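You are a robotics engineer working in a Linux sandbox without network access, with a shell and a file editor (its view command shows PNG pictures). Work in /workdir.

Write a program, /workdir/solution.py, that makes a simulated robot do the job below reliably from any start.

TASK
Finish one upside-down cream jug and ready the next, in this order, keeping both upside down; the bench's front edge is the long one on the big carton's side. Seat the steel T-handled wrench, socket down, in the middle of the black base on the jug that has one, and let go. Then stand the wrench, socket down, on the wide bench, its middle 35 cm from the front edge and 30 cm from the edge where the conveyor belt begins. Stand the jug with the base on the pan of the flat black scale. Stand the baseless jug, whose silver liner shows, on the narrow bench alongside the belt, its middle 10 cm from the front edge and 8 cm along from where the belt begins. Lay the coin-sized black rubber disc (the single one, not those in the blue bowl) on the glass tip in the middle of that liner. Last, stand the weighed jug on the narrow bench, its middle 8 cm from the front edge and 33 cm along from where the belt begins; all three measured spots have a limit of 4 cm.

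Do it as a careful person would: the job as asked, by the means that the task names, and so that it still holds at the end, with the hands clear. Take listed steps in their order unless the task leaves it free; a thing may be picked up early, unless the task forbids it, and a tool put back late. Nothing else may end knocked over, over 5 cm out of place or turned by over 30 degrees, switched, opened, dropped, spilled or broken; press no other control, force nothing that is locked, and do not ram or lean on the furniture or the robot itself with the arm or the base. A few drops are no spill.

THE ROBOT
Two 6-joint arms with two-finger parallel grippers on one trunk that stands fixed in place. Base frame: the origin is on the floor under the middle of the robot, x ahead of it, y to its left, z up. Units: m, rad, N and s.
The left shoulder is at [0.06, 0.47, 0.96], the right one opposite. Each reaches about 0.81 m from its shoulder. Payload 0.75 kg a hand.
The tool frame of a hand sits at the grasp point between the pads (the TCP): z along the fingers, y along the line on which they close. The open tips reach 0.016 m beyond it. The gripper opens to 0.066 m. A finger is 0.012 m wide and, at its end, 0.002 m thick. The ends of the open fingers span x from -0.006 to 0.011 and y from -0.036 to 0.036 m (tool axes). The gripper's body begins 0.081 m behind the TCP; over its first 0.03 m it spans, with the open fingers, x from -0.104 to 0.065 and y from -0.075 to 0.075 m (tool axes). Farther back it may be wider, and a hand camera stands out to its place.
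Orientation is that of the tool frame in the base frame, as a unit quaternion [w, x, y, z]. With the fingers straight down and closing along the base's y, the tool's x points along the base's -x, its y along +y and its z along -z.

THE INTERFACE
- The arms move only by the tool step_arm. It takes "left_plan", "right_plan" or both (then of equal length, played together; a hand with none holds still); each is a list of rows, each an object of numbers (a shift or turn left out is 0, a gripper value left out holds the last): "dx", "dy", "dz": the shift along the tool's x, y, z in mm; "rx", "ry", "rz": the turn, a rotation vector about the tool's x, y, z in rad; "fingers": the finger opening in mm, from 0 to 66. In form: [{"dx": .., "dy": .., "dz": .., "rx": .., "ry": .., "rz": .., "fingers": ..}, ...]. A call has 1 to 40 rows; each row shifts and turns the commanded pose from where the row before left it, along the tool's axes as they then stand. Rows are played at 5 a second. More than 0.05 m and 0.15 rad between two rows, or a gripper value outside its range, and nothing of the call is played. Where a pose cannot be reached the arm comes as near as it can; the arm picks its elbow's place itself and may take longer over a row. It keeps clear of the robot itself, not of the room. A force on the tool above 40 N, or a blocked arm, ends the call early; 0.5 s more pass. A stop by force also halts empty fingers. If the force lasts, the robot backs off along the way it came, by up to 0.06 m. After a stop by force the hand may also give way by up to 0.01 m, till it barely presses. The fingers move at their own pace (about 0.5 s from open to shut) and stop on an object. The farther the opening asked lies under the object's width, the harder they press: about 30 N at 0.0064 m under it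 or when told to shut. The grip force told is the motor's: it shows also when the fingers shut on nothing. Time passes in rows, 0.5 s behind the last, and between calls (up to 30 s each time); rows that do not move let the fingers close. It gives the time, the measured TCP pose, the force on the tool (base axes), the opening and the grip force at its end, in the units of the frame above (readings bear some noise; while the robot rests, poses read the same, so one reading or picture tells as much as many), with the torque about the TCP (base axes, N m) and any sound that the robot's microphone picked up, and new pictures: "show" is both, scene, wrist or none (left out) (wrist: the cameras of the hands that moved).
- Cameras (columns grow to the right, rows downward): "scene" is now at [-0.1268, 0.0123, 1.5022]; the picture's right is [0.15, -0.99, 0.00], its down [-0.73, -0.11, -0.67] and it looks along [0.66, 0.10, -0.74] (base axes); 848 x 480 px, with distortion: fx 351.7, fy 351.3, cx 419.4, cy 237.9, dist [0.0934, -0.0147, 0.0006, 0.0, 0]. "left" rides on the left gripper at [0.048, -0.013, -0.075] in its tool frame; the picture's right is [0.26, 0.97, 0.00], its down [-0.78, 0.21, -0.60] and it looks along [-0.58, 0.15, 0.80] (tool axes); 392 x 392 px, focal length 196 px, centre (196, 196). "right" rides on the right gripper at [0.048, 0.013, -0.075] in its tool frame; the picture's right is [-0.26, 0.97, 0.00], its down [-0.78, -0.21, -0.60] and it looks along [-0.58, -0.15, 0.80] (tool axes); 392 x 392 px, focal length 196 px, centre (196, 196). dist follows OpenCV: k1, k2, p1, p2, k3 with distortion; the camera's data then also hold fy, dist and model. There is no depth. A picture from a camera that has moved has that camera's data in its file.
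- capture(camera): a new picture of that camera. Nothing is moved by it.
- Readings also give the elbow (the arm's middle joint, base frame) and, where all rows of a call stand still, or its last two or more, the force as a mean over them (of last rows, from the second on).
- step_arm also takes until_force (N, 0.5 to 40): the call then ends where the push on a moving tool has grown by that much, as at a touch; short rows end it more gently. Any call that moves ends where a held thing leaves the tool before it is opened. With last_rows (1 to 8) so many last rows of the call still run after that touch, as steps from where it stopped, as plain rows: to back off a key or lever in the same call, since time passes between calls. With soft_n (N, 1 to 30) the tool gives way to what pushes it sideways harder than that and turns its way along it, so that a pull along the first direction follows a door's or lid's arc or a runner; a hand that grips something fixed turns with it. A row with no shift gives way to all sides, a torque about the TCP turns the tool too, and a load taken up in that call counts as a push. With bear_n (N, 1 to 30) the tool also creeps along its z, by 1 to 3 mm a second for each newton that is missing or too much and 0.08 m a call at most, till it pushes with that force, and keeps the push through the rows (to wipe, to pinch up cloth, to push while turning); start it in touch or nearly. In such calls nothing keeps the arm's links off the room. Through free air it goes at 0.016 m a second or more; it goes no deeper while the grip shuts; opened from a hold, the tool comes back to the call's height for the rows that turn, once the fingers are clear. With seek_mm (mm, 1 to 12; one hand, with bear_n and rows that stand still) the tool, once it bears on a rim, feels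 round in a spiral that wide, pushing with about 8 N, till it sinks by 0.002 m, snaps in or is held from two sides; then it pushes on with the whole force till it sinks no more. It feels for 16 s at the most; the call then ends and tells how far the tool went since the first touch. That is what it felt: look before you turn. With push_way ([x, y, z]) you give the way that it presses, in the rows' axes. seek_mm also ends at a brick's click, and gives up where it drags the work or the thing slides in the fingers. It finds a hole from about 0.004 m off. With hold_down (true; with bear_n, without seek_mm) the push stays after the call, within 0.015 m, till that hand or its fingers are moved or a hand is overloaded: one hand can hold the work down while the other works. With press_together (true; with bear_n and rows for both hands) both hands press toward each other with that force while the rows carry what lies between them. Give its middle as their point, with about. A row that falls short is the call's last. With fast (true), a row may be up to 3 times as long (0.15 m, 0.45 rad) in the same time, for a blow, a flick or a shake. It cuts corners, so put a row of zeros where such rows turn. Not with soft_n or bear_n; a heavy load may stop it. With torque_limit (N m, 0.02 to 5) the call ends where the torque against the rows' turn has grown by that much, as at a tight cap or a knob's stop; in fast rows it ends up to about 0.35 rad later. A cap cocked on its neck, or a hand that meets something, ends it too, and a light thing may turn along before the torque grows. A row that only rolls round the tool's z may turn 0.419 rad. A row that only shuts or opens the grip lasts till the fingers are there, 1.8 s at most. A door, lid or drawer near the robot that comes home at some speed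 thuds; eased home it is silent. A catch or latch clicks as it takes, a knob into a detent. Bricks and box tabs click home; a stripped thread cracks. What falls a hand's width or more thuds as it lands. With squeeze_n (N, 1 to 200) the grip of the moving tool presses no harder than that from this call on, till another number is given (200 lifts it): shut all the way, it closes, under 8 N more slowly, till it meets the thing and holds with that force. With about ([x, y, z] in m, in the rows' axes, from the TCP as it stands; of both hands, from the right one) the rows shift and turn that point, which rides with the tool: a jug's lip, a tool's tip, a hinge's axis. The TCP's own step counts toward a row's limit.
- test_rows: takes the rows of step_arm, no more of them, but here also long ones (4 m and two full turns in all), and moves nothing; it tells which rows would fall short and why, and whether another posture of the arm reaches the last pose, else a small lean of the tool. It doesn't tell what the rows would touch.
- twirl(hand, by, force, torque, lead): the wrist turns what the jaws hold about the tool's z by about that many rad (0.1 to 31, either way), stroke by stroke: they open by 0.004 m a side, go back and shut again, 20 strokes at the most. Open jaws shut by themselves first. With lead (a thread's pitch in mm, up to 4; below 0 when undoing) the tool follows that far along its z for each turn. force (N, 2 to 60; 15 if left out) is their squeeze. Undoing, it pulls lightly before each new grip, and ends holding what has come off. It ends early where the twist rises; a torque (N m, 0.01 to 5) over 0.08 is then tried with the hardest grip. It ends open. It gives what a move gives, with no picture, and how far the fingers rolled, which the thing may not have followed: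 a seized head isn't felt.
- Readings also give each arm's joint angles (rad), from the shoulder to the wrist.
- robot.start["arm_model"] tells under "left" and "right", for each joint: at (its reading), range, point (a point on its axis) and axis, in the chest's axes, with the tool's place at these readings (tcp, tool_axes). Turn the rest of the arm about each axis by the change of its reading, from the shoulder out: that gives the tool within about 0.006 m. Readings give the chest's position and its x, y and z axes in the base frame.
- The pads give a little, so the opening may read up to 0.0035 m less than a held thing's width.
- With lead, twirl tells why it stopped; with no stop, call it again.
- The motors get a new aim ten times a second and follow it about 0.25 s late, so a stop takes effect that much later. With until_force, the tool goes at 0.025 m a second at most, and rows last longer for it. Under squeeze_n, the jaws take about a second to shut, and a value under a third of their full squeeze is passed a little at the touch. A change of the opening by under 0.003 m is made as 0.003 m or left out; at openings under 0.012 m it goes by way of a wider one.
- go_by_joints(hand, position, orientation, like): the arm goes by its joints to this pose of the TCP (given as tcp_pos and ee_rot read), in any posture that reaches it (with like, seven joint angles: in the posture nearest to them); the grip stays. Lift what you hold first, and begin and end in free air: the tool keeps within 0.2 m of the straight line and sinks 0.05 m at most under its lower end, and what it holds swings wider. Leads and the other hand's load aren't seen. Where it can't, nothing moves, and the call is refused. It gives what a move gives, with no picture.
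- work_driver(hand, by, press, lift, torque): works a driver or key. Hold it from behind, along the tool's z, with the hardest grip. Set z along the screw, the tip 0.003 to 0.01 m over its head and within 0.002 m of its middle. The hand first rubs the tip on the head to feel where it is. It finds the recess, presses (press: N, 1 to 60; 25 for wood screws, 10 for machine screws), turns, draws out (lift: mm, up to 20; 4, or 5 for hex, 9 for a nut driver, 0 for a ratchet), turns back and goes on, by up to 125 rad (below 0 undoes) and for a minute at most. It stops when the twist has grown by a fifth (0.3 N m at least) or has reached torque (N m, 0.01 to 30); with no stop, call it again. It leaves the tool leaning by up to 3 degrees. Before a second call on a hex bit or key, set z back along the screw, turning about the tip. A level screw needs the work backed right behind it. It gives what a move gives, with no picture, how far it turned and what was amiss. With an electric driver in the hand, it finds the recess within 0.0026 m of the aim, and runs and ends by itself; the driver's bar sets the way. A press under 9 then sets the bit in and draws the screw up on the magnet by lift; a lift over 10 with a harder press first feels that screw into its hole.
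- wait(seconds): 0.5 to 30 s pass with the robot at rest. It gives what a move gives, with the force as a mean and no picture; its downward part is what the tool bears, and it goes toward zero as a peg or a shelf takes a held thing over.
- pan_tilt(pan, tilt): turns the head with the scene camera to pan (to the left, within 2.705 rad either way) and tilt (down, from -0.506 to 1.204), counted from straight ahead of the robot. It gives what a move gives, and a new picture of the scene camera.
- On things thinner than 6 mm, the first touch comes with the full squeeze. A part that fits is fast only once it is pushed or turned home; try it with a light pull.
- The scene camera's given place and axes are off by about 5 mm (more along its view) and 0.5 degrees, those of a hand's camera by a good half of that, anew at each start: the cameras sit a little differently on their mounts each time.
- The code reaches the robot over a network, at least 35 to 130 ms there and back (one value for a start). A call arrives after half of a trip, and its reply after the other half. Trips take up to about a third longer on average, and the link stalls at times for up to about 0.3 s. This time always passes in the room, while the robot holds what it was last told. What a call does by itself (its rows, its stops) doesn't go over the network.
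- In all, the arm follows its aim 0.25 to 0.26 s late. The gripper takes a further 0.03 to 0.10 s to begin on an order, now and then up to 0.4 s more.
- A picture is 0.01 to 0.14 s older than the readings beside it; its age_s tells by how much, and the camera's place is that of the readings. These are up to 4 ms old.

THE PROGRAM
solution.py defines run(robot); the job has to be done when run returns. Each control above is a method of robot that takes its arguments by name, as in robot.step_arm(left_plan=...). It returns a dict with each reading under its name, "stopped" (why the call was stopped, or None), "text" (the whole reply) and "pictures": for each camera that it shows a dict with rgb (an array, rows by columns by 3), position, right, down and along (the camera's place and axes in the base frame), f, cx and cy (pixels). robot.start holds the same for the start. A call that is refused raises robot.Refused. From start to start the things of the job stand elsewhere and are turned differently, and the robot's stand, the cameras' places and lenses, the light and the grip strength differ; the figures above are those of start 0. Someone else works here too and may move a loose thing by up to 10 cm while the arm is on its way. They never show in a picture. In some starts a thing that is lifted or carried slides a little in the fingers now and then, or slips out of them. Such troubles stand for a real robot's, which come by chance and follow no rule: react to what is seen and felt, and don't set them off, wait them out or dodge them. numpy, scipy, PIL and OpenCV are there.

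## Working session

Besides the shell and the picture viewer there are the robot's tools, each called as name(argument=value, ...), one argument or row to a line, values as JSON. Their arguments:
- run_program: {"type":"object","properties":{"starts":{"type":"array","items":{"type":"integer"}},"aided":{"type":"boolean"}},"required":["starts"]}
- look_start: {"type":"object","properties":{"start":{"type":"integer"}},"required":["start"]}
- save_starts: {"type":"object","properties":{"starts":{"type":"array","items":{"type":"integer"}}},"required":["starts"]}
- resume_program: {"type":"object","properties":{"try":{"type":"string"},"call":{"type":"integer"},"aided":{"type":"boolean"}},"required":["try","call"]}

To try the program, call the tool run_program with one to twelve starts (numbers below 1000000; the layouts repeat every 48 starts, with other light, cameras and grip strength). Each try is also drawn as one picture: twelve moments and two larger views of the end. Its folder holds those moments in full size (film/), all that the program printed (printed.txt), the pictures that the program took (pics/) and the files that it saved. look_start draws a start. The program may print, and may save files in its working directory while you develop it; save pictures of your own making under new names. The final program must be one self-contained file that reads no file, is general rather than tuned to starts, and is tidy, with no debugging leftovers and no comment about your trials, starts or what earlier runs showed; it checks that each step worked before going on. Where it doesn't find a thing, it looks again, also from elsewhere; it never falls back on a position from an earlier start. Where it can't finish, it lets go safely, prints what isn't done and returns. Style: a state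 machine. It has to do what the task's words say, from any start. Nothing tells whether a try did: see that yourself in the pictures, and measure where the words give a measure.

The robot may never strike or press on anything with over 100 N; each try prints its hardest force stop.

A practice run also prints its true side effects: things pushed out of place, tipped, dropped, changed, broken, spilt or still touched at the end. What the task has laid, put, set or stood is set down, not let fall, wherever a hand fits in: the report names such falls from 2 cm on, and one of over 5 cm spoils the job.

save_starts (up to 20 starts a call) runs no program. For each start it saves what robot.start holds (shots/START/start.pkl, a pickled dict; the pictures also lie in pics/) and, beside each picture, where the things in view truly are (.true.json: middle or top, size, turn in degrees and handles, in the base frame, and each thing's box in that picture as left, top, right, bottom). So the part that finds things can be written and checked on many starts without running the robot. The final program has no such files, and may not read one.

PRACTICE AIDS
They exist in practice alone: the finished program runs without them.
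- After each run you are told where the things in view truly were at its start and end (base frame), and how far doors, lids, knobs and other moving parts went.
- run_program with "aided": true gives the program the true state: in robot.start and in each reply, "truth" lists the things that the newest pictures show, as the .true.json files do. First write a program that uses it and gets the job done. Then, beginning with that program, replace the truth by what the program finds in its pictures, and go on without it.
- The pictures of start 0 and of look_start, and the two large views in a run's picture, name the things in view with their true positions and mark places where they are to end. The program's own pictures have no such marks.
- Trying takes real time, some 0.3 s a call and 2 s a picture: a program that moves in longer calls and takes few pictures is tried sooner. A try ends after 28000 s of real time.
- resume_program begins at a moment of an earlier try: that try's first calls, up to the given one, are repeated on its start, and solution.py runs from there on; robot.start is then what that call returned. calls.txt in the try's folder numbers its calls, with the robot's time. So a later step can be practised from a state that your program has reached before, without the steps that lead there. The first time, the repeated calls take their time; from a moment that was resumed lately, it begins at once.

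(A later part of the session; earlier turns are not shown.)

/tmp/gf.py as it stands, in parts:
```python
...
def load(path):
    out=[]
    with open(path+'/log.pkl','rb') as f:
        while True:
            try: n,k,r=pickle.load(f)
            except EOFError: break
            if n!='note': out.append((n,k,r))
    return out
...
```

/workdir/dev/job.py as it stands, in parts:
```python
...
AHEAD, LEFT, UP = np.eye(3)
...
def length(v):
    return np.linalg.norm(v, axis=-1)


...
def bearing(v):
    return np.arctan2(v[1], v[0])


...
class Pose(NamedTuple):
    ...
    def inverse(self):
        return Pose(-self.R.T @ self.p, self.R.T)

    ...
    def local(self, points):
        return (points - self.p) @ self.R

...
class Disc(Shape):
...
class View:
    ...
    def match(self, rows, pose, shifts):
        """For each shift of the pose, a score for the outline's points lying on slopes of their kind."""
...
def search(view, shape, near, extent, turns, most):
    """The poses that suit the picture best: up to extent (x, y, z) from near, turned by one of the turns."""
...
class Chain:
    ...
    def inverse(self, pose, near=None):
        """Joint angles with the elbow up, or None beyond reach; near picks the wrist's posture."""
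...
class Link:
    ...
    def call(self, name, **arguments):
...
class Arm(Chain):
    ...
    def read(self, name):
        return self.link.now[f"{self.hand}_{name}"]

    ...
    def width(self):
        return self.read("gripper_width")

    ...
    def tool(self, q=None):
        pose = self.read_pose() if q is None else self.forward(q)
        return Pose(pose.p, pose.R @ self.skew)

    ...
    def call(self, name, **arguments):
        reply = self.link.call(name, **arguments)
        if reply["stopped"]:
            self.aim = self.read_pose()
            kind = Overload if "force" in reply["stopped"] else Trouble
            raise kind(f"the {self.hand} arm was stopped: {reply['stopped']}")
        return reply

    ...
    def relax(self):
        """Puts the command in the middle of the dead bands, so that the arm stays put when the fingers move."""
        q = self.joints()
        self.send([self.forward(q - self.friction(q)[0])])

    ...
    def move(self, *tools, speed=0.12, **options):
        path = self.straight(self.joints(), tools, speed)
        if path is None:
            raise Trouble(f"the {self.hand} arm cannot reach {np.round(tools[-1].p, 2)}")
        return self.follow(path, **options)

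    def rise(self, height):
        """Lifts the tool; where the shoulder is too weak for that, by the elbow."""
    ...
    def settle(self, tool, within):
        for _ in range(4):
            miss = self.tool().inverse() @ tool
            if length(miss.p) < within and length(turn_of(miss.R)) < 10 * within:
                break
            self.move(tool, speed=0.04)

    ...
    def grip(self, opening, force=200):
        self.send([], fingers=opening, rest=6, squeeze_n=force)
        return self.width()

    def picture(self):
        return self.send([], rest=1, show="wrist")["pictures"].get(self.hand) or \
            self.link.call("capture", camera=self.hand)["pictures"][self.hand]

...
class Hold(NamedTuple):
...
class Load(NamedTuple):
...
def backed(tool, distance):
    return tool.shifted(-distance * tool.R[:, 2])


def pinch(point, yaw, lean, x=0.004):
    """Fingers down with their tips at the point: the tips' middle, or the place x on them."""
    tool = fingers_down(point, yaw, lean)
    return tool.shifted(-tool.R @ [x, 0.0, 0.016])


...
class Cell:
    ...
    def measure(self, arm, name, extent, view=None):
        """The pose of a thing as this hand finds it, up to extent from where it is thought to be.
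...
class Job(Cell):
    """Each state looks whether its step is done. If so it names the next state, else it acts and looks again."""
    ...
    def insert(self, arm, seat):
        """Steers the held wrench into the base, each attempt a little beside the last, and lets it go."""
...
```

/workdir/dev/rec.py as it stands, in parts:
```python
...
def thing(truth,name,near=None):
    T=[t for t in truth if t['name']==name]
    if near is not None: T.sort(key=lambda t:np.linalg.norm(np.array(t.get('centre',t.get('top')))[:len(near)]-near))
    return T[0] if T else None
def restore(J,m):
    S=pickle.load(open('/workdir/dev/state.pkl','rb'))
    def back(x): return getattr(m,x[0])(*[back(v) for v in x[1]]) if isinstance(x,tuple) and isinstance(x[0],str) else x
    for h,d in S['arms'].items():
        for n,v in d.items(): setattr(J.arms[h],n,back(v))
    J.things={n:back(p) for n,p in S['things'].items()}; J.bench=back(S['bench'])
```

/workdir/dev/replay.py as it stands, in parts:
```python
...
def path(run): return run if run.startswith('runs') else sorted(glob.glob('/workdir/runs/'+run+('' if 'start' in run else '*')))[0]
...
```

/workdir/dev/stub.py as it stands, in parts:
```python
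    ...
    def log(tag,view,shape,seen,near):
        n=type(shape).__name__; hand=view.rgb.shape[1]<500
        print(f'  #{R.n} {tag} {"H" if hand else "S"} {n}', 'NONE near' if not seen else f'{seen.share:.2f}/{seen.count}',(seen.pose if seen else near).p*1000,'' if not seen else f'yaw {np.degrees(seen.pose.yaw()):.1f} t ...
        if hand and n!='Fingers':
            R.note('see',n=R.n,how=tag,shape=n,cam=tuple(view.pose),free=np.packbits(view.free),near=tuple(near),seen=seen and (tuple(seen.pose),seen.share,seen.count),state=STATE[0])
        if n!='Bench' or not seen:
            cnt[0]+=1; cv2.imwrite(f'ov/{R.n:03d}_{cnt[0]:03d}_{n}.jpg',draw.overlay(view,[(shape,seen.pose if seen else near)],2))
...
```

```bash
cd /workdir && cat dev/rec.py; cat > /tmp/dp.py <<'E'
import numpy as np,sys,cv2
ims=[]
for a in sys.argv[1:]:
    run,ns=a.split(':')
    for n in ns.split(','):
        i=cv2.imread(f'/workdir/runs/{run}/pics/{int(n):03d}_right.png'); assert i is not None,(run,n); ims.append(i)
ims=[cv2.resize(np.clip((i[120:280,130:290]/255.)**.55*255,0,255).astype(np.uint8),None,fx=3,fy=3,interpolation=cv2.INTER_CUBIC) for i in ims]
while len(ims)%3: ims.append(ims[0]*0)
cv2.imwrite('/workdir/view/a.png',np.vstack([np.hstack(ims[i:i+3]) for i in range(0,len(ims),3)]))
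E
ls runs/042_start56/pics | grep "^16" | tr '\n' ' '; ./py /tmp/dp.py 042_start56:160,163 042_start108:165,168,170 031_start6:224,226,228,232
```

```text
import pickle, cv2, numpy as np, time, copy
def pack(r):
    r=dict(r); r.pop('text',None) if len(r.get('text',''))>3000 else None
    P={}
    for k,c in r.get('pictures',{}).items():
        c=dict(c); c['rgb']=cv2.imencode('.png',c['rgb'],[cv2.IMWRITE_PNG_COMPRESSION,1])[1]; P[k]=c
    r['pictures']=P
    return r
def unpack(r):
    for c in r.get('pictures',{}).values():
        if c['rgb'].ndim<3: c['rgb']=cv2.imdecode(c['rgb'],cv2.IMREAD_COLOR)
    return r
class Rec:
    def __init__(s,robot):
        s.robot=robot; s.start=robot.start; s.Refused=robot.Refused; s.f=open('log.pkl','wb'); s.n=0
        s.last=robot.start; s.truth=robot.start.get('truth')
        pickle.dump(('start',{},pack(robot.start)),s.f)
    def __getattr__(s,name):
        def call(**kw):
            try: r=getattr(s.robot,name)(**kw)
            except s.Refused as e:
                s.note('refused',n=s.n,name=name,kw=kw,why=str(e)); print(f'  #{s.n} REFUSED {name} {e}'); raise
            s.n+=1; s.last=r
            if 'truth' in r: s.truth=r['truth']
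            pickle.dump((name,kw,pack(r)),s.f); s.f.flush()
            return r
        return call
    def note(s,tag,**kw):
        pickle.dump(('note',dict(tag=tag,**kw),{}),s.f); s.f.flush()
def load(path,notes=False):
    import os
    if os.path.isdir(path): path+='/log.pkl'
    out=[]
    with open(path,'rb') as f:
        while True:
            try: n,k,r=pickle.load(f)
            except EOFError: break
            if n=='note' and not notes: continue
            out.append((n,k,unpack(r)))
    return out
def thing(truth,name,near=None):
    T=[t for t in truth if t['name']==name]
    if near is not None: T.sort(key=lambda t:np.linalg.norm(np.array(t.get('centre',t.get('top')))[:len(near)]-near))
    return T[0] if T else None
def restore(J,m):
    S=pickle.load(open('/workdir/dev/state.pkl','rb'))
    def back(x): return getattr(m,x[0])(*[back(v) for v in x[1]]) if isinstance(x,tuple) and isinstance(x[0],str) else x
    for h,d in S['arms'].items():
        for n,v in d.items(): setattr(J.arms[h],n,back(v))
    J.things={n:back(p) for n,p in S['things'].items()}; J.bench=back(S['bench'])
161_left.json 161_left.png [ WARN:0@0.008] global loadsave.cpp:275 findDecoder imread_('/workdir/runs/042_start56/pics/160_right.png'): can't open/read file: check file path/integrity
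Traceback (most recent call last):
  File "/tmp/dp.py", line 6, in <module>
    i=cv2.imread(f'/workdir/runs/{run}/pics/{int(n):03d}_right.png'); assert i is not None,(run,n); ims.append(i)
                                                                             ^^^^^^^^^^^^^
AssertionError: ('042_start56', '160')
```

View /workdir/view/a.png

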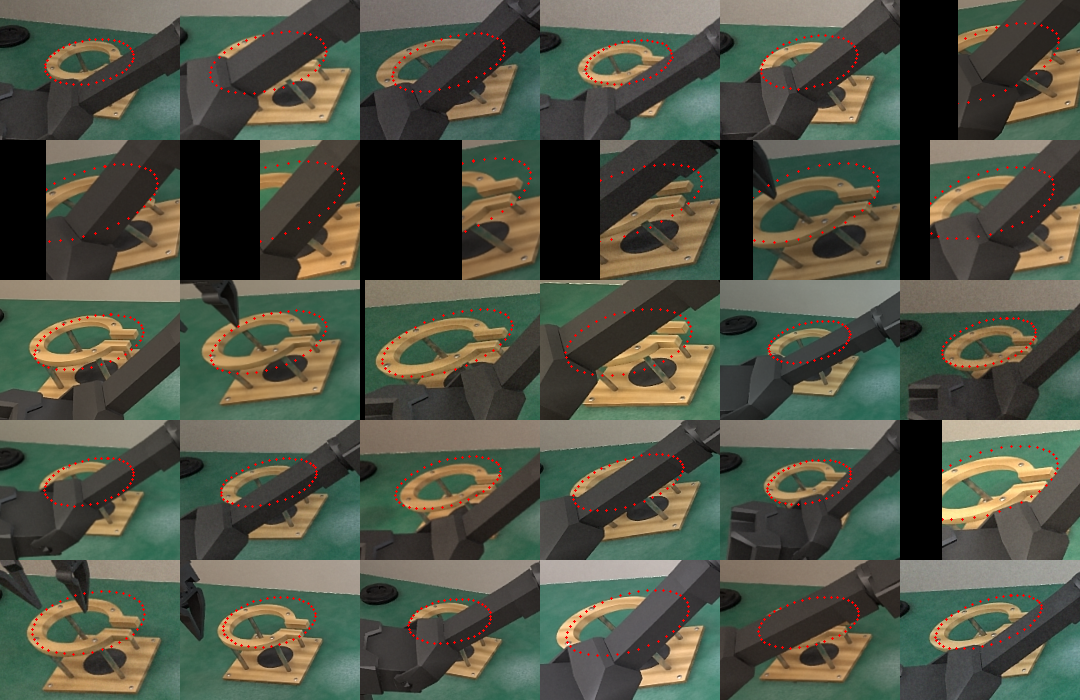

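```bash
cd /workdir && cat > /tmp/dp.py <<'E'
import numpy as np,sys,cv2
sys.path.insert(0,'/workdir/dev'); import rec
ims=[]
for a in sys.argv[1:]:
    run,ns=a.split(':'); L=rec.load('/workdir/runs/'+run)
    for n in ns.split(','):
        ims.append(L[int(n)][2]['pictures']['right']['rgb'][...,::-1])
ims=[cv2.resize(np.clip((i[130:250,150:270]/255.)**.55*255,0,255).astype(np.uint8),None,fx=3.5,fy=3.5,interpolation=cv2.INTER_CUBIC) for i in ims]
while len(ims)%3: ims.append(ims[0]*0)
cv2.imwrite('/workdir/view/a.png',np.vstack([np.hstack(ims[i:i+3]) for i in range(0,len(ims),3)]))
E
./py /tmp/dp.py 042_start56:160,163 042_start108:165,168,170 031_start6:10,12,16,21
```

```text
(no output)
```

View /workdir/view/a.png

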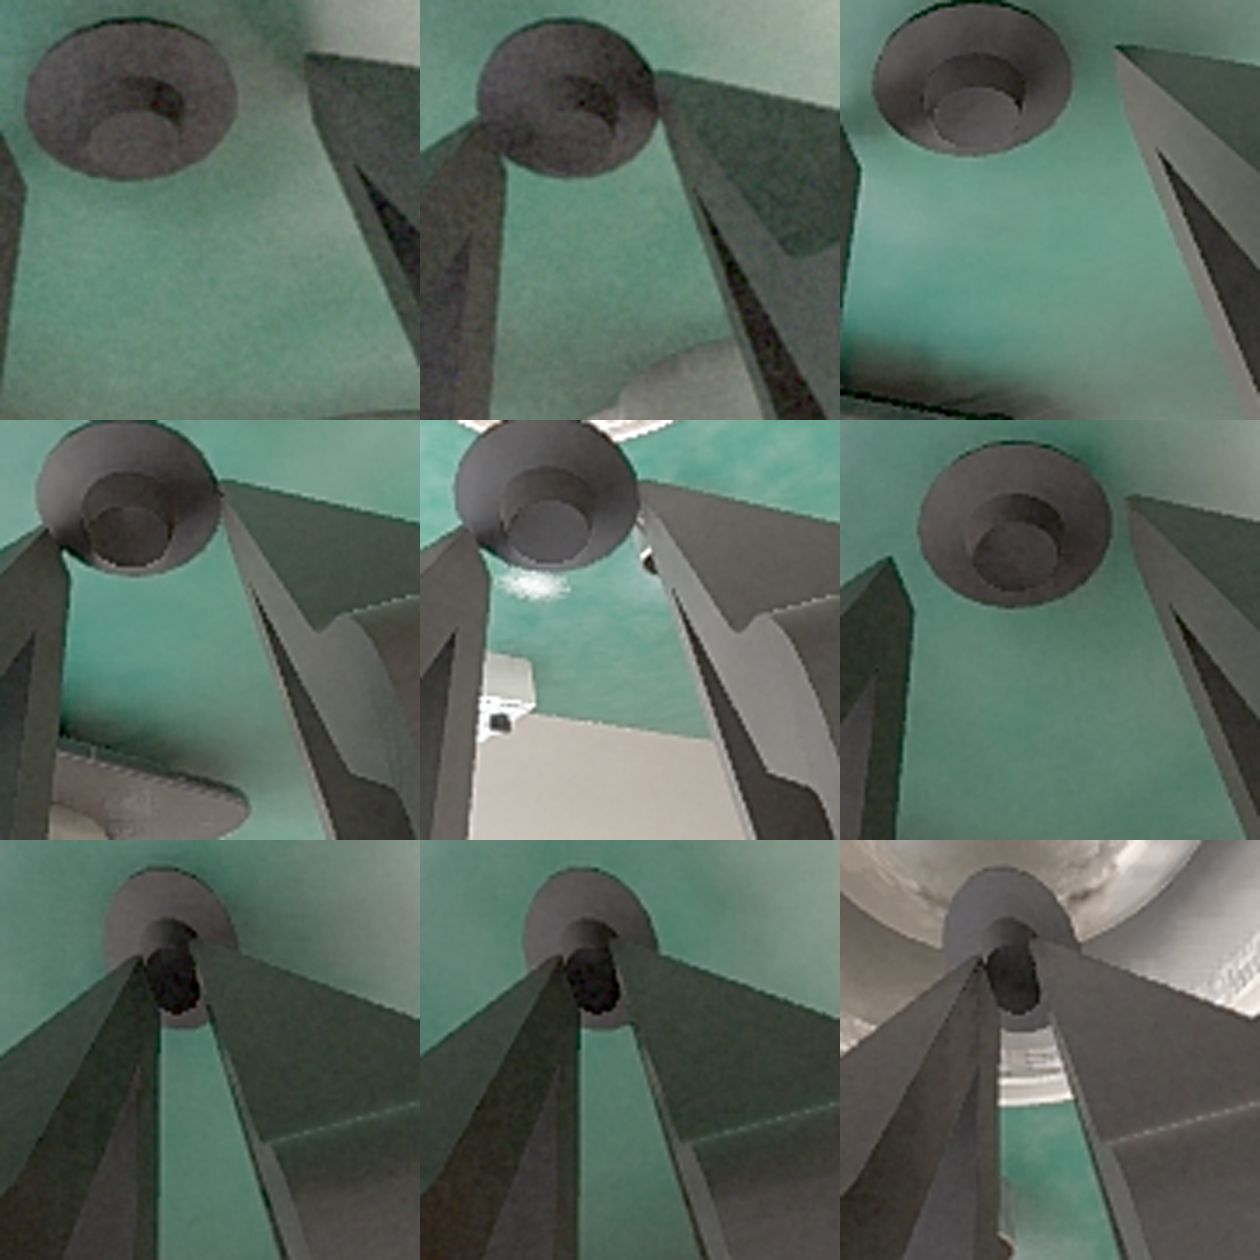

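```bash
cd /workdir && cat dev/exp_resume.py dev/state.py; cat > solution.py <<'E'
import sys; sys.path.insert(0,'/workdir/dev')
import numpy as np, rec, pickle
def calls(run,a,b):
    f=open('/workdir/runs/'+run+'/log.pkl','rb'); n=-1
    while n<b:
        nm,k,r=pickle.load(f)
        if nm=='note': continue
        n+=1
        if n>=a: yield n,nm,k
def run(robot):
    R=rec.Rec(robot)
    for n,nm,k in calls('042_start56',161,164):
        r=getattr(R,nm)(**k); t=rec.thing(R.truth,'rubber tip guard')
        print(n,r['clock'],r['right_tcp_pos'],r['right_gripper_width'],r['right_grip_force'],r['stopped'],t['centre'],t['tilt'])
E
```

```text
import sys; sys.path.insert(0,'/workdir/dev')
import numpy as np, rec, job, stub, traceback
from job import *
STATE='lay_disc'
def run(robot):
    sys.stdout=open('out.txt','w',buffering=1)
    import shutil; shutil.copy('/workdir/dev/job.py','job.py')
    R=rec.Rec(robot); stub.instrument(R); J=Job(R); rec.restore(J,job)
    for a in J.arms.values(): a.reset()
    J.weighed=True
    J.prepare=lambda:STATE
    try: J.run()
    except Exception: traceback.print_exc(file=sys.stdout)
    sys.stdout=sys.__stdout__
    print(''.join(l for l in open('out.txt') if l[0] not in ' #')[-700:])
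import sys,pickle,io,contextlib
from replay import *
run,stop=sys.argv[1],int(sys.argv[2]); S={}
def plain(x):
    if hasattr(x,'_fields'): return (type(x).__name__,[plain(v) for v in x])
    return x
def hook(m,J,F):
    f=m.Arm.send
    def send(a,*p,**k):
        if F.n==stop and not S:
            S.update(arms={h:{n:plain(getattr(b,n)) for n in ('aim','sag','skew','mount','offset','load')} for h,b in J.arms.items()},things={n:plain(p) for n,p in J.things.items()},bench=plain(J.bench)); raise End
        return f(a,*p,**k)
    m.Arm.send=send
with contextlib.redirect_stdout(io.StringIO()): replay(run,stop+5,hook=hook)
pickle.dump(S,open('/workdir/dev/state.pkl','wb')); print(S['arms']['left']['sag'],S['arms']['right']['sag'])
```

resume_program(
  try="042_start56",
  call=160,
  aided=true,
)

```text
start 56: the program ran to its end; ended at 339 s after 4 calls; force stops 0; side effects: tip guard tipped; tip guard on the floor; tip guard was dropped, not set down; picture: runs/043_start56/film.png
truly, at the start (base frame, m): socket wrench middle [0.388, -0.338, 0.756], turned -136.0 degrees; jug base middle [0.378, -0.172, 0.96], turned 78.0 degrees; end bench top [0.73, 0.75, 0.72], turned -90.0 degrees; based vacuum jug middle [0.383, -0.148, 0.841], turned 78.0 degrees; kitchen scale pan top [0.55, -0.232, 0.738], turned 0.0 degrees; baseless vacuum jug middle [0.425, 0.087, 0.841], turned -168.0 degrees; rubber tip guard middle [0.38, -0.26, 0.724], turned -90.0 degrees; glass tip of the liner top [0.449, 0.092, 0.943], turned 72.0 degrees; jug base middle [0.459, -0.5, 0.896], turned -52.0 degrees; jug base middle [0.461, -0.5, 0.878], turned 80.0 degrees; jug base middle [0.461, -0.5, 0.86], turned -171.0 degrees; jug base middle [0.46, -0.5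, 0.842], turned 35.0 degrees; jug base middle [0.461, -0.5, 0.824], turned 156.0 degrees; jug base middle [0.46, -0.5, 0.806], turned 62.0 degrees; jug lid middle [0.379, -0.169, 0.729], turned to 0.0 degrees (shut 0.0, open 70.0); jug base middle [0.4, 0.28, 0.734], turned -90.0 degrees
truly, at the end (base frame, m): socket wrench middle [0.65, 0.308, 0.756], turned -91.0 degrees; jug base middle [0.548, -0.226, 0.978], turned 78.0 degrees; end bench top [0.73, 0.75, 0.72], turned -90.0 degrees; based vacuum jug middle [0.553, -0.202, 0.859], turned 78.0 degrees; baseless vacuum jug middle [0.375, -0.078, 0.841], turned -178.0 degrees; glass tip of the liner top [0.4, -0.077, 0.943], turned 62.0 degrees; jug lid middle [0.397, -0.077, 0.729], turned to 0.0 degrees (shut 0.0, open 70.0); jug base middle [0.459, -0.5, 0.896], turned -52.0 degrees; jug base middle [0.461, -0.5, 0.878], turned 80.0 degrees; kitchen scale middle [0.55, -0.25, 0.729], turned 0.0 degrees; jug base middle [0.461, -0.5, 0.86], turned -171.0 degrees
truly, parts that move: jug lid turns from 0 (shut) to 70 (open) degrees: 0 at the start, 0 to 0 on the way, 0 at the end; jug lid turns from 0 (shut) to 70 (open) degrees: 0 at the start, 0 to 0 on the way, 0 at the end; jug lid turns from 0 (shut) to 70 (open) degrees: 0 at the start, 0 to 0 on the way, 0 at the end; mains switch turns from 0 (shut) to 90 (open) degrees: 90 at the start, 90 to 90 on the way, 90 at the end; start button slides from 0 (shut) to 4 (open) mm: -0 at the start, -0 to -0 on the way, -0 at the end; jug lid turns from 0 (shut) to 70 (open) degrees: 0 at the start, 0 to 0 on the way, 0 at the end; jug lid turns from 0 (shut) to 70 (open) degrees: 0 at the start, 0 to 0 on the way, 0 at the end; jug lid turns from 0 (shut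) to 70 (open) degrees: 0 at the start, 0 to 0 on the way, 0 at the end
161 328.5 [0.3783, -0.2591, 0.7388] 0.0252 2.8 None [0.377, -0.259, 0.724] 0
162 330.3 [0.3783, -0.2609, 0.7678] 0.0235 4.3 None [0.377, -0.261, 0.753] 1
163 331.1 [0.378, -0.261, 0.7678] 0.0235 4.2 None [0.377, -0.261, 0.753] 1
164 339.0 [0.3843, -0.1502, 1.129] 0.0032 0.1 stopped in row 33 (right hand): the held thing left the tool; the commanded pose is now the measured one [0.237, -0.154, 0.382] 112
```

```bash
cd /workdir && cat > solution.py <<'E'
import sys; sys.path.insert(0,'/workdir/dev')
import numpy as np, rec, pickle
def calls(run,a,b):
    f=open('/workdir/runs/'+run+'/log.pkl','rb'); n=-1
    while n<b:
        nm,k,r=pickle.load(f)
        if nm=='note': continue
        n+=1
        if n>=a: yield n,nm,k
def run(robot):
    R=rec.Rec(robot)
    def do(nm,**k):
        r=getattr(R,nm)(**k); t=rec.thing(R.truth,'rubber tip guard')
        print(r['clock'],r['right_tcp_pos'],r['right_gripper_width'],r['right_grip_force'],(r['stopped'] or '')[:18],np.round((np.array(t['centre'])-r['right_tcp_pos'])*1000,1),t['tilt'])
        return r
    for n,nm,k in calls('042_start56',161,164):
        if n<164: do(nm,**k); continue
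        rows=k['right_plan']
        print([[round(r[c]*(1 if c[0]=='d' else 57),1) for c in ('dx','dy','dz','rx','ry','rz')] for r in rows[-6:]])
        for a in range(0,33,5):
            if do(nm,right_plan=rows[a:a+5],show='wrist')['stopped']: return
        for i in range(3): do('wait',seconds=2)
E
```

```text
(no output)
```

resume_program(
  try="042_start56",
  call=160,
  aided=true,
)

```text
start 56: the program ran to its end; ended at 350 s after 13 calls; force stops 0; side effects: tip guard is still touched; picture: runs/044_start56/film.png
truly, at the start (base frame, m): socket wrench middle [0.388, -0.338, 0.756], turned -136.0 degrees; jug base middle [0.378, -0.172, 0.96], turned 78.0 degrees; end bench top [0.73, 0.75, 0.72], turned -90.0 degrees; based vacuum jug middle [0.383, -0.148, 0.841], turned 78.0 degrees; kitchen scale pan top [0.55, -0.232, 0.738], turned 0.0 degrees; baseless vacuum jug middle [0.425, 0.087, 0.841], turned -168.0 degrees; rubber tip guard middle [0.38, -0.26, 0.724], turned -90.0 degrees; glass tip of the liner top [0.449, 0.092, 0.943], turned 72.0 degrees; jug base middle [0.459, -0.5, 0.896], turned -52.0 degrees; jug base middle [0.461, -0.5, 0.878], turned 80.0 degrees; jug base middle [0.461, -0.5, 0.86], turned -171.0 degrees; jug base middle [0.46, -0.5, 0.842], turned 35.0 degrees; jug base middle [0.461, -0.5, 0.824], turned 156.0 degrees; jug base middle [0.46, -0.5, 0.806], turned 62.0 degrees; jug lid middle [0.379, -0.169, 0.729], turned to 0.0 degrees (shut 0.0, open 70.0); jug base middle [0.4, 0.28, 0.734], turned -90.0 degrees
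truly, at the end (base frame, m): socket wrench middle [0.65, 0.308, 0.756], turned -91.0 degrees; jug base middle [0.548, -0.226, 0.978], turned 78.0 degrees; end bench top [0.73, 0.75, 0.72], turned -90.0 degrees; based vacuum jug middle [0.553, -0.202, 0.859], turned 78.0 degrees; baseless vacuum jug middle [0.375, -0.078, 0.841], turned -178.0 degrees; rubber tip guard middle [0.387, -0.151, 1.114], turned -88.0 degrees; glass tip of the liner top [0.4, -0.077, 0.943], turned 62.0 degrees; jug base middle [0.459, -0.5, 0.896], turned -52.0 degrees; jug base middle [0.461, -0.5, 0.878], turned 80.0 degrees; kitchen scale middle [0.55, -0.25, 0.729], turned 0.0 degrees; jug base middle [0.461, -0.5, 0.86], turned -171.0 degrees
truly, parts that move: jug lid turns from 0 (shut) to 70 (open) degrees: 0 at the start, 0 to 0 on the way, 0 at the end; kitchen scale tare button slides from 0 (shut) to 2 (open) mm: -0 at the start, -0 to -0 on the way, -0 at the end
328.5 [0.3783, -0.2591, 0.7388] 0.0252 3.0  [ -1.3   0.1 -14.8] 0
330.2 [0.3783, -0.26, 0.7683] 0.0235 4.1  [ -1.3   0.  -14.3] 0
331.0 [0.3781, -0.2601, 0.7683] 0.0235 4.0  [ -1.1   0.1 -14.3] 0
[[-22.7, -3.2, 3.8, 0.5, -1.2, -0.1], [-22.9, -1.7, 4.9, 0.4, -1.3, -0.1], [-21.0, -0.1, 5.5, 0.3, -1.2, -0.1], [-17.2, 0.9, 5.3, 0.2, -1.0, -0.0], [-11.6, 1.2, 3.9, 0.1, -0.7, -0.0], [-4.2, 0.5, 1.5, 0.0, -0.3, -0.0]]
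332.6 [0.3695, -0.2639, 0.8314] 0.0235 4.2  [ -0.5  -1.1 -14.4] 0
334.2 [0.3645, -0.27, 0.8802] 0.0235 4.2  [ -0.5  -1.  -15.2] 1
335.8 [0.3489, -0.2813, 0.9768] 0.0235 4.5  [  0.1  -2.7 -14.8] 1
337.4 [0.3391, -0.2872, 1.0542] 0.0235 4.4  [ -0.1  -2.8 -15.2] 1
339.1 [0.3364, -0.283, 1.1041] 0.0235 4.8  [  0.6  -3.  -15.1] 1
340.7 [0.377, -0.1861, 1.1246] 0.0235 4.5  [  2.   -1.9 -14.6] 6
342.0 [0.3844, -0.151, 1.1287] 0.0235 4.6  [  2.6  -2.  -14.7] 8
344.6 [0.385, -0.1504, 1.1293] 0.0235 4.2  [  2.   -1.6 -15.3] 9
347.1 [0.3851, -0.15, 1.1295] 0.0235 4.6  [  1.9  -1.  -15.5] 9
349.7 [0.385, -0.1499, 1.1296] 0.0235 4.1  [  2.   -1.1 -15.6] 9
```

```bash
cd /workdir && cat > dev/exp_loss.py <<'E'
import sys; sys.path.insert(0,'/workdir/dev')
import numpy as np, rec, pickle
from scipy.spatial.transform import Rotation as Ro
def calls(run,a,b):
    f=open('/workdir/runs/'+run+'/log.pkl','rb'); n=-1
    while n<b:
        nm,k,r=pickle.load(f)
        if nm=='note': continue
        n+=1
        if n>=a: yield n,nm,k
def back(rows):
    out=[]
    for r in rows[::-1]:
        w=np.array([r['rx'],r['ry'],r['rz']]); d=-Ro.from_rotvec(w).inv().apply([r['dx'],r['dy'],r['dz']])
        out.append(dict(zip(('dx','dy','dz','rx','ry','rz'),np.r_[d,-w].tolist())))
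    return out
def run(robot):
    R=rec.Rec(robot)
    def do(nm,**k):
        r=getattr(R,nm)(**k); t=rec.thing(R.truth,'rubber tip guard')
        print(r['clock'],r['right_tcp_pos'],r['right_gripper_width'],r['right_grip_force'],(r['stopped'] or '')[:18],np.round((np.array(t['centre'])-r['right_tcp_pos'])*1000,1),t['tilt'])
        return r
    C=[k for n,nm,k in calls('042_start56',161,164)]; rows=C[3]['right_plan']
    VARIANT
E
sed 's/    VARIANT/    for k in C[:3]: do("step_arm",**k)\n    do("wait",seconds=4)\n    for i in range(3):\n        if do("step_arm",right_plan=rows,show="wrist")["stopped"] or do("step_arm",right_plan=back(rows),show="wrist")["stopped"]: return/' dev/exp_loss.py > solution.py
```

```text
(no output)
```

resume_program(
  try="042_start56",
  call=160,
  aided=true,
)

```text
start 56: the program ran to its end; ended at 377 s after 10 calls; force stops 0; side effects: tip guard tipped; tip guard on the floor; tip guard was dropped, not set down; picture: runs/045_start56/film.png
truly, at the start (base frame, m): socket wrench middle [0.388, -0.338, 0.756], turned -136.0 degrees; jug base middle [0.378, -0.172, 0.96], turned 78.0 degrees; end bench top [0.73, 0.75, 0.72], turned -90.0 degrees; based vacuum jug middle [0.383, -0.148, 0.841], turned 78.0 degrees; kitchen scale pan top [0.55, -0.232, 0.738], turned 0.0 degrees; baseless vacuum jug middle [0.425, 0.087, 0.841], turned -168.0 degrees; rubber tip guard middle [0.38, -0.26, 0.724], turned -90.0 degrees; glass tip of the liner top [0.449, 0.092, 0.943], turned 72.0 degrees; jug base middle [0.459, -0.5, 0.896], turned -52.0 degrees; jug base middle [0.461, -0.5, 0.878], turned 80.0 degrees; jug base middle [0.461, -0.5, 0.86], turned -171.0 degrees; jug base middle [0.46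, -0.5, 0.842], turned 35.0 degrees; jug base middle [0.461, -0.5, 0.824], turned 156.0 degrees; jug base middle [0.46, -0.5, 0.806], turned 62.0 degrees; jug lid middle [0.379, -0.169, 0.729], turned to 0.0 degrees (shut 0.0, open 70.0); jug base middle [0.4, 0.28, 0.734], turned -90.0 degrees
truly, at the end (base frame, m): socket wrench middle [0.65, 0.308, 0.756], turned -91.0 degrees; jug base middle [0.548, -0.226, 0.978], turned 78.0 degrees; end bench top [0.73, 0.75, 0.72], turned -90.0 degrees; based vacuum jug middle [0.553, -0.202, 0.859], turned 78.0 degrees; baseless vacuum jug middle [0.375, -0.078, 0.841], turned -178.0 degrees; glass tip of the liner top [0.4, -0.077, 0.943], turned 62.0 degrees; jug base middle [0.459, -0.5, 0.896], turned -52.0 degrees; jug base middle [0.461, -0.5, 0.878], turned 80.0 degrees; jug base middle [0.461, -0.5, 0.86], turned -171.0 degrees; jug base middle [0.46, -0.5, 0.842], turned 35.0 degrees; jug base middle [0.461, -0.5, 0.824], turned 156.0 degrees; jug base middle [0.46, -0.5, 0.806], turned 62.0 degrees; jug base middle [0.46, -0.5, 0.788], turned -36.0 degrees; jug base middle [0.459, -0.5, 0.77], turned 9.0 degrees; kitchen scale middle [0.55, -0.25, 0.729], turned 0.0 degrees; jug lid middle [0.397, -0.077, 0.729], turned to 0.0 degrees (shut 0.0, open 70.0)
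truly, parts that move: jug lid turns from 0 (shut) to 70 (open) degrees: 0 at the start, 0 to 0 on the way, 0 at the end; kitchen scale tare button slides from 0 (shut) to 2 (open) mm: -0 at the start, -0 to -0 on the way, -0 at the end
328.5 [0.3783, -0.2591, 0.7388] 0.0252 3.0  [ -1.3   0.1 -14.8] 0
330.2 [0.3783, -0.26, 0.7683] 0.0235 4.1  [ -1.3   0.  -14.3] 0
331.0 [0.3781, -0.2601, 0.7683] 0.0235 4.0  [ -1.1   0.1 -14.3] 0
335.6 [0.3772, -0.2604, 0.7686] 0.0235 4.3  [ -1.2   0.4 -14.6] 0
342.8 [0.3835, -0.1507, 1.1288] 0.0235 4.0  [  1.5  -1.3 -14.8] 8
350.0 [0.3776, -0.2614, 0.7771] 0.0235 4.5  [ -0.6   0.4 -15.1] 1
357.2 [0.3837, -0.1505, 1.1283] 0.0235 4.0  [  2.3  -1.5 -15.3] 8
364.4 [0.3782, -0.2622, 0.7779] 0.0235 4.2  [ -1.2   0.2 -14.9] 1
371.6 [0.3844, -0.1527, 1.1291] 0.0235 4.4  [  2.6  -1.3 -17.1] 5
376.5 [0.3477, -0.2826, 1.0046] 0.0 19.8 stopped in row 16  [-1400.7   551.6  -990.6] 88
```

```bash
cd /workdir && ./py dev/state.py 042_start56 160 && cat > dev/exp_knob2.py <<'E'
import sys; sys.path.insert(0,'/workdir/dev')
import numpy as np, rec, job
from job import *
from exp_loss import calls, back
np.set_printoptions(suppress=True,precision=1,linewidth=200)
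def run(robot):
    R=rec.Rec(robot); J=Job(R); rec.restore(J,job); arm=J.arms['right']
    def st(tag=''):
        d=rec.thing(R.truth,'rubber tip guard')
        print(R.n,tag,(np.array(d['centre'])-arm.tool().p)*1000,'t',d['tilt'],d['foot_top_z'][0],'w',arm.width(),arm.read('grip_force'),'z %.1f'%(arm.tool().p[2]*1000))
    pose=J.measure(arm,'disc',.008); yaw=bearing(-arm.tool().R[:,0]); st('down')
    hold=Hold(pose.inverse()@pinch(pose.p+HEIGHT*UP,yaw,LEAN,.004),.034,(0,1),0,3.)
    arm.move(backed(pose@hold.tool,.02),fingers=hold.opening)
    for i in range(4):
        pose=J.measure(arm,'disc',.008); m=(pose@hold.tool).local(arm.tool().p); print(m*1000)
        if length(m)<.001: break
        arm.settle(pose@hold.tool,.001)
    arm.relax(); st('straddled')
    for w in WIDTHS:
        arm.grip(w); arm.picture(); st(f'shut {w}')
    arm.load=Load('disc',Disc(),hold,arm.tool().inverse()@pose,pose,arm.width(),arm.sag.copy()); J.things.pop('disc')
    arm.rise(.03); arm.picture(); st('lifted')
    rows=[k for n,nm,k in calls('042_start56',164,164)][0]['right_plan']
    for i in range(N):
        for r in (rows,back(rows)):
            s=arm.link.call('step_arm',right_plan=r,show='wrist')['stopped']
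            if r is not rows or s: st()
            if s: print(s[:20]); return
HEIGHT,LEAN,WIDTHS,N=.0048,.12,(.016,.012,.009,.006),12
E
sed -i 's/^    VARIANT/    pass #VARIANT/' dev/exp_loss.py; cp dev/exp_knob2.py solution.py
```

```text
[ 0.005  0.003  0.006 -0.001 -0.007  0.002] [-0.003  0.004  0.001  0.001  0.001 -0.002]
```

resume_program(
  try="042_start56",
  call=160,
  aided=true,
)

```text
start 56: the program ran to its end; ended at 386 s after 24 calls; force stops 0; side effects: tip guard was dropped, not set down; picture: runs/046_start56/film.png
truly, at the start (base frame, m): socket wrench middle [0.388, -0.338, 0.756], turned -136.0 degrees; jug base middle [0.378, -0.172, 0.96], turned 78.0 degrees; end bench top [0.73, 0.75, 0.72], turned -90.0 degrees; based vacuum jug middle [0.383, -0.148, 0.841], turned 78.0 degrees; kitchen scale pan top [0.55, -0.232, 0.738], turned 0.0 degrees; baseless vacuum jug middle [0.425, 0.087, 0.841], turned -168.0 degrees; rubber tip guard middle [0.38, -0.26, 0.724], turned -90.0 degrees; glass tip of the liner top [0.449, 0.092, 0.943], turned 72.0 degrees; jug base middle [0.459, -0.5, 0.896], turned -52.0 degrees; jug base middle [0.461, -0.5, 0.878], turned 80.0 degrees; jug base middle [0.461, -0.5, 0.86], turned -171.0 degrees; jug base middle [0.46, -0.5, 0.842], turned 35.0 degrees; jug base middle [0.461, -0.5, 0.824], turned 156.0 degrees; jug base middle [0.46, -0.5, 0.806], turned 62.0 degrees; jug lid middle [0.379, -0.169, 0.729], turned to 0.0 degrees (shut 0.0, open 70.0); jug base middle [0.4, 0.28, 0.734], turned -90.0 degrees
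truly, at the end (base frame, m): socket wrench middle [0.65, 0.308, 0.756], turned -91.0 degrees; jug base middle [0.548, -0.226, 0.978], turned 78.0 degrees; end bench top [0.73, 0.75, 0.72], turned -90.0 degrees; based vacuum jug middle [0.553, -0.202, 0.859], turned 78.0 degrees; baseless vacuum jug middle [0.375, -0.078, 0.841], turned -178.0 degrees; rubber tip guard middle [0.333, -0.247, 0.726], turned -106.0 degrees; glass tip of the liner top [0.4, -0.077, 0.943], turned 62.0 degrees; jug base middle [0.459, -0.5, 0.896], turned -52.0 degrees; jug base middle [0.461, -0.5, 0.878], turned 80.0 degrees; jug base middle [0.461, -0.5, 0.86], turned -171.0 degrees; jug base middle [0.46, -0.5, 0.842], turned 35.0 degrees; jug base middle [0.461, -0.5, 0.824], turned 156.0 degrees; jug lid middle [0.397, -0.077, 0.729], turned to 0.0 degrees (shut 0.0, open 70.0); jug base middle [0.46, -0.5, 0.806], turned 62.0 degrees; kitchen scale middle [0.55, -0.25, 0.729], turned 0.0 degrees; jug base middle [0.46, -0.5, 0.788], turned -36.0 degrees
truly, parts that move: jug lid turns from 0 (shut) to 70 (open) degrees: 0 at the start, 0 to 0 on the way, 0 at the end; kitchen scale tare button slides from 0 (shut) to 2 (open) mm: -0 at the start, -0 to -0 on the way, -0 at the end
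1 down [  1.   -0.5 -14.7] t 0 0.72 w 0.0423 0.6 z 738.7
[  0.9  -2.4 -20.5]
[-1.  -0.3 -0.3]
[-0.4 -0.   0.1]
8 straddled [ -1.5  -2.2 -18.7] t 0 0.72 w 0.0342 0.1 z 742.7
10 shut 0.016 [ -1.4  -2.  -18.9] t 0 0.72 w 0.0162 0.0 z 742.9
12 shut 0.012 [ -0.6  -2.2 -19.2] t 1 0.72 w 0.0128 1.2 z 743.2
14 shut 0.009 [ -0.8  -1.8 -19.7] t 1 0.72 w 0.0101 3.3 z 743.7
16 shut 0.006 [ -0.9  -1.7 -19.8] t 0 0.72 w 0.0081 10.0 z 743.8
18 lifted [ -0.4  -1.3 -19.9] t 1 0.749 w 0.0081 10.1 z 772.9
20  [ -0.1  -0.2 -20.1] t 3 0.762 w 0.0081 9.6 z 787.1
22  [  0.3  -0.8 -19.8] t 3 0.761 w 0.0081 9.7 z 785.8
24  [ -18.3  -12.8 -369.9] t 16 0.727 w 0.0064 0.0 z 1105.9
stopped in row 12 (r
```

```bash
cd /workdir && cat > /tmp/dh.py <<'E'
import re,glob,sys,pickle
sys.path.insert(0,'/workdir/dev'); import rec
import numpy as np
np.set_printoptions(suppress=True,precision=1,linewidth=220)
for d in sorted(glob.glob('/workdir/runs/03[89]_start*')+glob.glob('/workdir/runs/04[0-2]_start*')):
    L=open(d+'/out.txt').read().split('\n'); state=None; ev=None; est=None
    for l in L:
        m=re.match(r'#(\d+) (\w+) t=',l)
        if m: state=m.group(2)
        if state!='lay_disc': continue
        m=re.search(r'compare est \[(.*?)\] \[.*?\] true \[(.*?)\]',l)
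        if m and not ev: est=np.array(m.group(1).split(),float); tr=np.array(m.group(2).split(),float)
        m=re.search(r'#(\d+)-(\d+) inch \[(.*?)\]',l)
        if m and float(m.group(3).split()[2])<-3 and not ev: ev=[int(m.group(1)),int(m.group(2))]
        m=re.search(r'is_seated (\w+) true (\[.*?\] t\d+)',l)
        if m and ev and len(ev)==2: ev.append(m.group(2))
    if not ev: continue
    f=open(d+'/log.pkl','rb'); n=-1; P=[]
    while n<ev[1]+2:
        nm,k,r=pickle.load(f)
        if nm=='note': continue
        n+=1
        if n>=ev[0]:
            t=rec.thing(r['truth'],'rubber tip guard'); P.append((np.array(r['right_tcp_pos'])*1000,np.array(t['centre'])*1000 if t else np.zeros(3),t and t['tilt']))
    a,b=P[0],P[-3]
    print(d.split('/')[-1].replace('start',''),'est',est,'true',tr,'n',ev[1]-ev[0],'tcp',b[0]-a[0],'disc',b[1]-a[1],'t',b[2],'-> true at release',tr+b[1]-a[1],ev[2])
E
./py /tmp/dh.py
```

```text
038_20 est [-0.6  0.2 10.6] true [-0.2  0.5 11. ] n 8 tcp [ 1.  -0.5 -8.6] disc [ 1. -1. -8.] t 0 -> true at release [ 0.8 -0.5  3. ] [-0.2 -0.5  1. ] t0
038_21 est [-0.7 -0.6 11.5] true [-1.1 -1.4 12. ] n 9 tcp [ 0.8  0.8 -9.7] disc [ 0.  0. -7.] t 18 -> true at release [-1.1 -1.4  5. ] [ 0.9 -0.4  1. ] t0
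038_22 est [-0.4 -0.3 13.4] true [-0.7  0.1 13. ] n 9 tcp [  0.2   0.2 -12.6] disc [  0.   0. -10.] t 5 -> true at release [-0.7  0.1  3. ] [-0.7  0.1  1. ] t0
038_23 est [ 0.2 -0.4 11.9] true [ 0.1 -1.5 12. ] n 9 tcp [  0.6   1.9 -10.7] disc [ 1.  2. -8.] t 15 -> true at release [1.1 0.5 4. ] [0.1 0.5 1. ] t0
038_24 est [-0.7 -0.7 13.4] true [-0.9 -1.4 12. ] n 10 tcp [  1.6   0.6 -10.5] disc [ 1.  1. -9.] t 8 -> true at release [ 0.1 -0.4  3. ] [ 0.1 -0.4  1. ] t0
038_25 est [-0.5  0.5 10.5] true [-0.8  0.7 10. ] n 9 tcp [ 1.1 -0.3 -9.1] disc [ 0. -1. -9.] t 0 -> true at release [-0.8 -0.3  1. ] [-0.8 -0.3  1. ] t0
038_27 est [-0.5  0.3  9.3] true [ 0.  0. 10.] n 9 tcp [ 1.  -0.4 -8. ] disc [ 0. -1. -6.] t 6 -> true at release [ 0. -1.  4.] [0. 0. 1.] t0
038_28 est [ 0.5  0.3 14.5] true [-1.2 -1.1 15. ] n 8 tcp [  0.6   0.3 -12.7] disc [ 1. -2. -9.] t 21 -> true at release [-0.2 -3.1  6. ] [-0.2 -2.1  5. ] t22
038_29 est [-0.2 -0.4 19.4] true [-0.6 -0.1 18. ] n 16 tcp [  0.9   1.1 -17.4] disc [  0.   1. -17.] t 3 -> true at release [-0.6  0.9  1. ] [-0.6 -0.1  1. ] t0
039_49 est [-0.8  0.2  9.3] true [-0.2  0.5  9. ] n 10 tcp [ 0.7 -0.1 -7.9] disc [ 0.  0. -7.] t 6 -> true at release [-0.2  0.5  2. ] [-0.2 -0.5  1. ] t0
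039_54 est [-0.2  0.3 11.6] true [-0.4  1.3 11. ] n 12 tcp [ 1.4 -0.5 -9.4] disc [ 2.  1. -5.] t 24 -> true at release [1.6 2.3 6. ] [1.6 2.3 5. ] t22
039_56 est [ 0.1 -0.3 11.1] true [-1.4 -1.6 12. ] n 10 tcp [ 0.1  0.6 -9.9] disc [-1.  1. -6.] t 17 -> true at release [-2.4 -0.6  6. ] [-0.4 -0.6  1. ] t0
039_58 est [-0.8 -0.2 13.7] true [-3.1 -3.7 21. ] n 8 tcp [ -0.5   0.6 -12.5] disc [ -1.   0. -13.] t 8 -> true at release [-4.1 -3.7  8. ] [-6.1 -5.7  5. ] t26
039_60 est [-0.3 -0.5 13.6] true [-1.2 -0.  12. ] n 7 tcp [  0.6   0.3 -12.1] disc [  1.  -1. -10.] t 6 -> true at release [-0.2 -1.   2. ] [-0.2 -0.   1. ] t0
039_62 est [ 0.9  0.1 12.5] true [ 0.1 -0.7 13. ] n 10 tcp [  0.   -0.4 -10.7] disc [ -1.   0. -10.] t 8 -> true at release [-0.9 -0.7  3. ] [0.1 0.3 1. ] t0
039_66 est [-0.5  0.4 13.1] true [-1.9 -0.5 13. ] n 9 tcp [  0.6   0.1 -10.8] disc [ 0.  0. -6.] t 5 -> true at release [-1.9 -0.5  7. ] [-1.9 -1.5  6. ] t23
039_67 est [-0.1 -0.2 11.2] true [-2.3 -1.  12. ] n 9 tcp [ -0.1   0.7 -10.3] disc [-1.  1. -6.] t 20 -> true at release [-3.3  0.   6. ] [-3.3  0.   6. ] t24
039_68 est [-0.9 -0.3 12.8] true [ 0.9 -0.6 13. ] n 11 tcp [  0.3   0.8 -12.2] disc [ -1.   0. -12.] t 2 -> true at release [-0.1 -0.6  1. ] [ 0.9 -0.6  1. ] t0
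039_74 est [-0.6 -0.1 14.4] true [-1.  -0.9 15. ] n 13 tcp [  0.9   0.3 -13. ] disc [  0.   1. -11.] t 12 -> true at release [-1.   0.1  4. ] [0.  0.1 1. ] t0
040_106 est [ 0.1 -0.5 12.1] true [-1.1  0.4 12. ] n 23 tcp [  0.6   0.6 -10.5] disc [ 0.  1. -7.] t 22 -> true at release [-1.1  1.4  5. ] [-1.1  1.4  5. ] t22
040_108 est [-0.2 -0.9 13.1] true [-0.  -1.9 13. ] n 8 tcp [  0.1   0.3 -12.2] disc [-1.  0. -7.] t 24 -> true at release [-1.  -1.9  6. ] [1.  0.1 1. ] t0
040_48 est [ 0.1  0.2 12.3] true [-2.5 -0.6 13. ] n 9 tcp [  2.3   1.8 -11.9] disc [ 2.  2. -8.] t 19 -> true at release [-0.5  1.4  5. ] [0.5 0.4 1. ] t0
040_53 est [-0.1 -0.1  9.3] true [-1.4 -0.6  9. ] n 9 tcp [ 1.1  0.9 -7.7] disc [ 1.  1. -5.] t 6 -> true at release [-0.4  0.4  4. ] [-0.4 -0.6  1. ] t0
040_56 est [ 0.1 -0.4  9.2] true [ 0.  -1.1  9. ] n 6 tcp [-0.5  0.  -7. ] disc [ 0.  0. -7.] t 1 -> true at release [ 0.  -1.1  2. ] [ 0.  -1.1  1. ] t0
040_57 est [ 0.   0.8 13.7] true [ 0.5  1.2 13. ] n 12 tcp [  0.1  -1.3 -12. ] disc [  0.  -2. -12.] t 1 -> true at release [ 0.5 -0.8  1. ] [ 0.5 -0.8  1. ] t0
040_61 est [-0.3 -0.2 13.7] true [-0.9  0.3 14. ] n 16 tcp [  0.6   0.5 -11.9] disc [-1.  0. -9.] t 18 -> true at release [-1.9  0.3  5. ] [0.1 0.3 1. ] t0
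040_63 est [ 0.3  0.2 12.8] true [-0.1 -1.2 13. ] n 10 tcp [  0.4   0.6 -11. ] disc [  0.   0. -10.] t 9 -> true at release [-0.1 -1.2  3. ] [-0.1 -0.2  1. ] t0
040_70 est [-0.8  0.6 10.4] true [-1.5  0.4  9. ] n 11 tcp [ 1.  -0.8 -9.5] disc [ 1. -1. -8.] t 1 -> true at release [-0.5 -0.6  1. ] [-0.5  0.4  1. ] t0
041_108 est [ 0.3  0.7 14.1] true [ 1.   0.6 13. ] n 6 tcp [ -1.   -0.6 -11.4] disc [ -1.  -1. -12.] t 1 -> true at release [ 0.  -0.4  1. ] [-0.  -0.4  1. ] t0
041_53 est [ 0.2 -0.1 11. ] true [ 0.  -0.6 11. ] n 14 tcp [ 0.1 -0.6 -8.2] disc [ 0. -1. -4.] t 9 -> true at release [ 0.  -1.6  7. ] [ 1.  -2.6  6. ] t24
041_55 est [-0.1 -0.4 11.3] true [-0.5 -1.2 11. ] n 8 tcp [ 0.1 -0.2 -8.6] disc [-1.  0. -8.] t 12 -> true at release [-1.5 -1.2  3. ] [ 0.5 -0.2  1. ] t0
041_56 est [-0.2  0.5 12.1] true [-1.4 -0.6 12. ] n 15 tcp [ 0.6  0.1 -9.8] disc [-1. -1. -6.] t 23 -> true at release [-2.4 -1.6  6. ] [-2.4 -0.6  5. ] t22
041_57 est [ 0.2  0.4 14. ] true [ 0.4  2.  12. ] n 30 tcp [  0.1   0.3 -10.8] disc [ 1.  1. -7.] t 23 -> true at release [1.4 3.  5. ] [0.4 3.  5. ] t22
041_61 est [-0.7 -0.6 12.9] true [-0.5 -1.  13. ] n 10 tcp [  0.6   0.8 -12.3] disc [ 1.  2. -8.] t 19 -> true at release [0.5 1.  5. ] [ 0.5 -1.   1. ] t0
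041_63 est [-0.9  0.1 16.4] true [-1.  -0.9 16. ] n 17 tcp [  1.    1.3 -14.8] disc [  1.   1. -13.] t 8 -> true at release [0.  0.1 3. ] [-1.  -0.9  1. ] t0
042_108 est [ 0.5 -0.7 15.5] true [ 3.   1.7 13. ] n 30 tcp [  0.3   1.6 -10.5] disc [ 2.  2. -7.] t 26 -> true at release [5.  3.7 6. ] [4.  2.7 6. ] t25
042_50 est [ 0.  -0.  13.9] true [-0.8 -1.2 15. ] n 11 tcp [  0.6  -0.1 -12.3] disc [-1. -1. -9.] t 19 -> true at release [-1.8 -2.2  6. ] [-1.8 -3.2  6. ] t23
042_51 est [ 0.  -0.2  9.3] true [-0.2 -0.5  9. ] n 21 tcp [ 0.8  0.6 -7.6] disc [ 0.  0. -7.] t 1 -> true at release [-0.2 -0.5  2. ] [-0.2 -0.5  1. ] t0
042_53 est [ 0.7 -0.  14.3] true [-0.4 -0.6 14. ] n 13 tcp [ -0.2   0.8 -13.4] disc [  0.   1. -12.] t 7 -> true at release [-0.4  0.4  2. ] [-0.4 -0.6  1. ] t0
042_55 est [-0.4 -0.3 11.5] true [-1.  -0.6 11. ] n 7 tcp [ 0.6  0.1 -9.2] disc [ 1.  0. -9.] t 3 -> true at release [ 0.  -0.6  2. ] [ 0.  -0.6  1. ] t0
042_57 est [-0.5  0.1 10.6] true [-0.7  0.  10. ] n 10 tcp [ 0.5  0.4 -7.9] disc [ 0.  1. -5.] t 23 -> true at release [-0.7  1.   5. ] [ 0.3 -1.   1. ] t0
042_58 est [ 0.6 -0.4 14.2] true [-0.5 -1.8 15. ] n 9 tcp [ -0.7   0.7 -11.7] disc [-1.  0. -9.] t 14 -> true at release [-1.5 -1.8  6. ] [-2.5 -1.8  6. ] t23
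042_63 est [ 0.4 -0.3 11.4] true [ 0.5 -1.  11. ] n 9 tcp [  0.3   0.4 -10.3] disc [  0.   1. -10.] t 1 -> true at release [0.5 0.  1. ] [-0.5  0.   1. ] t0
```

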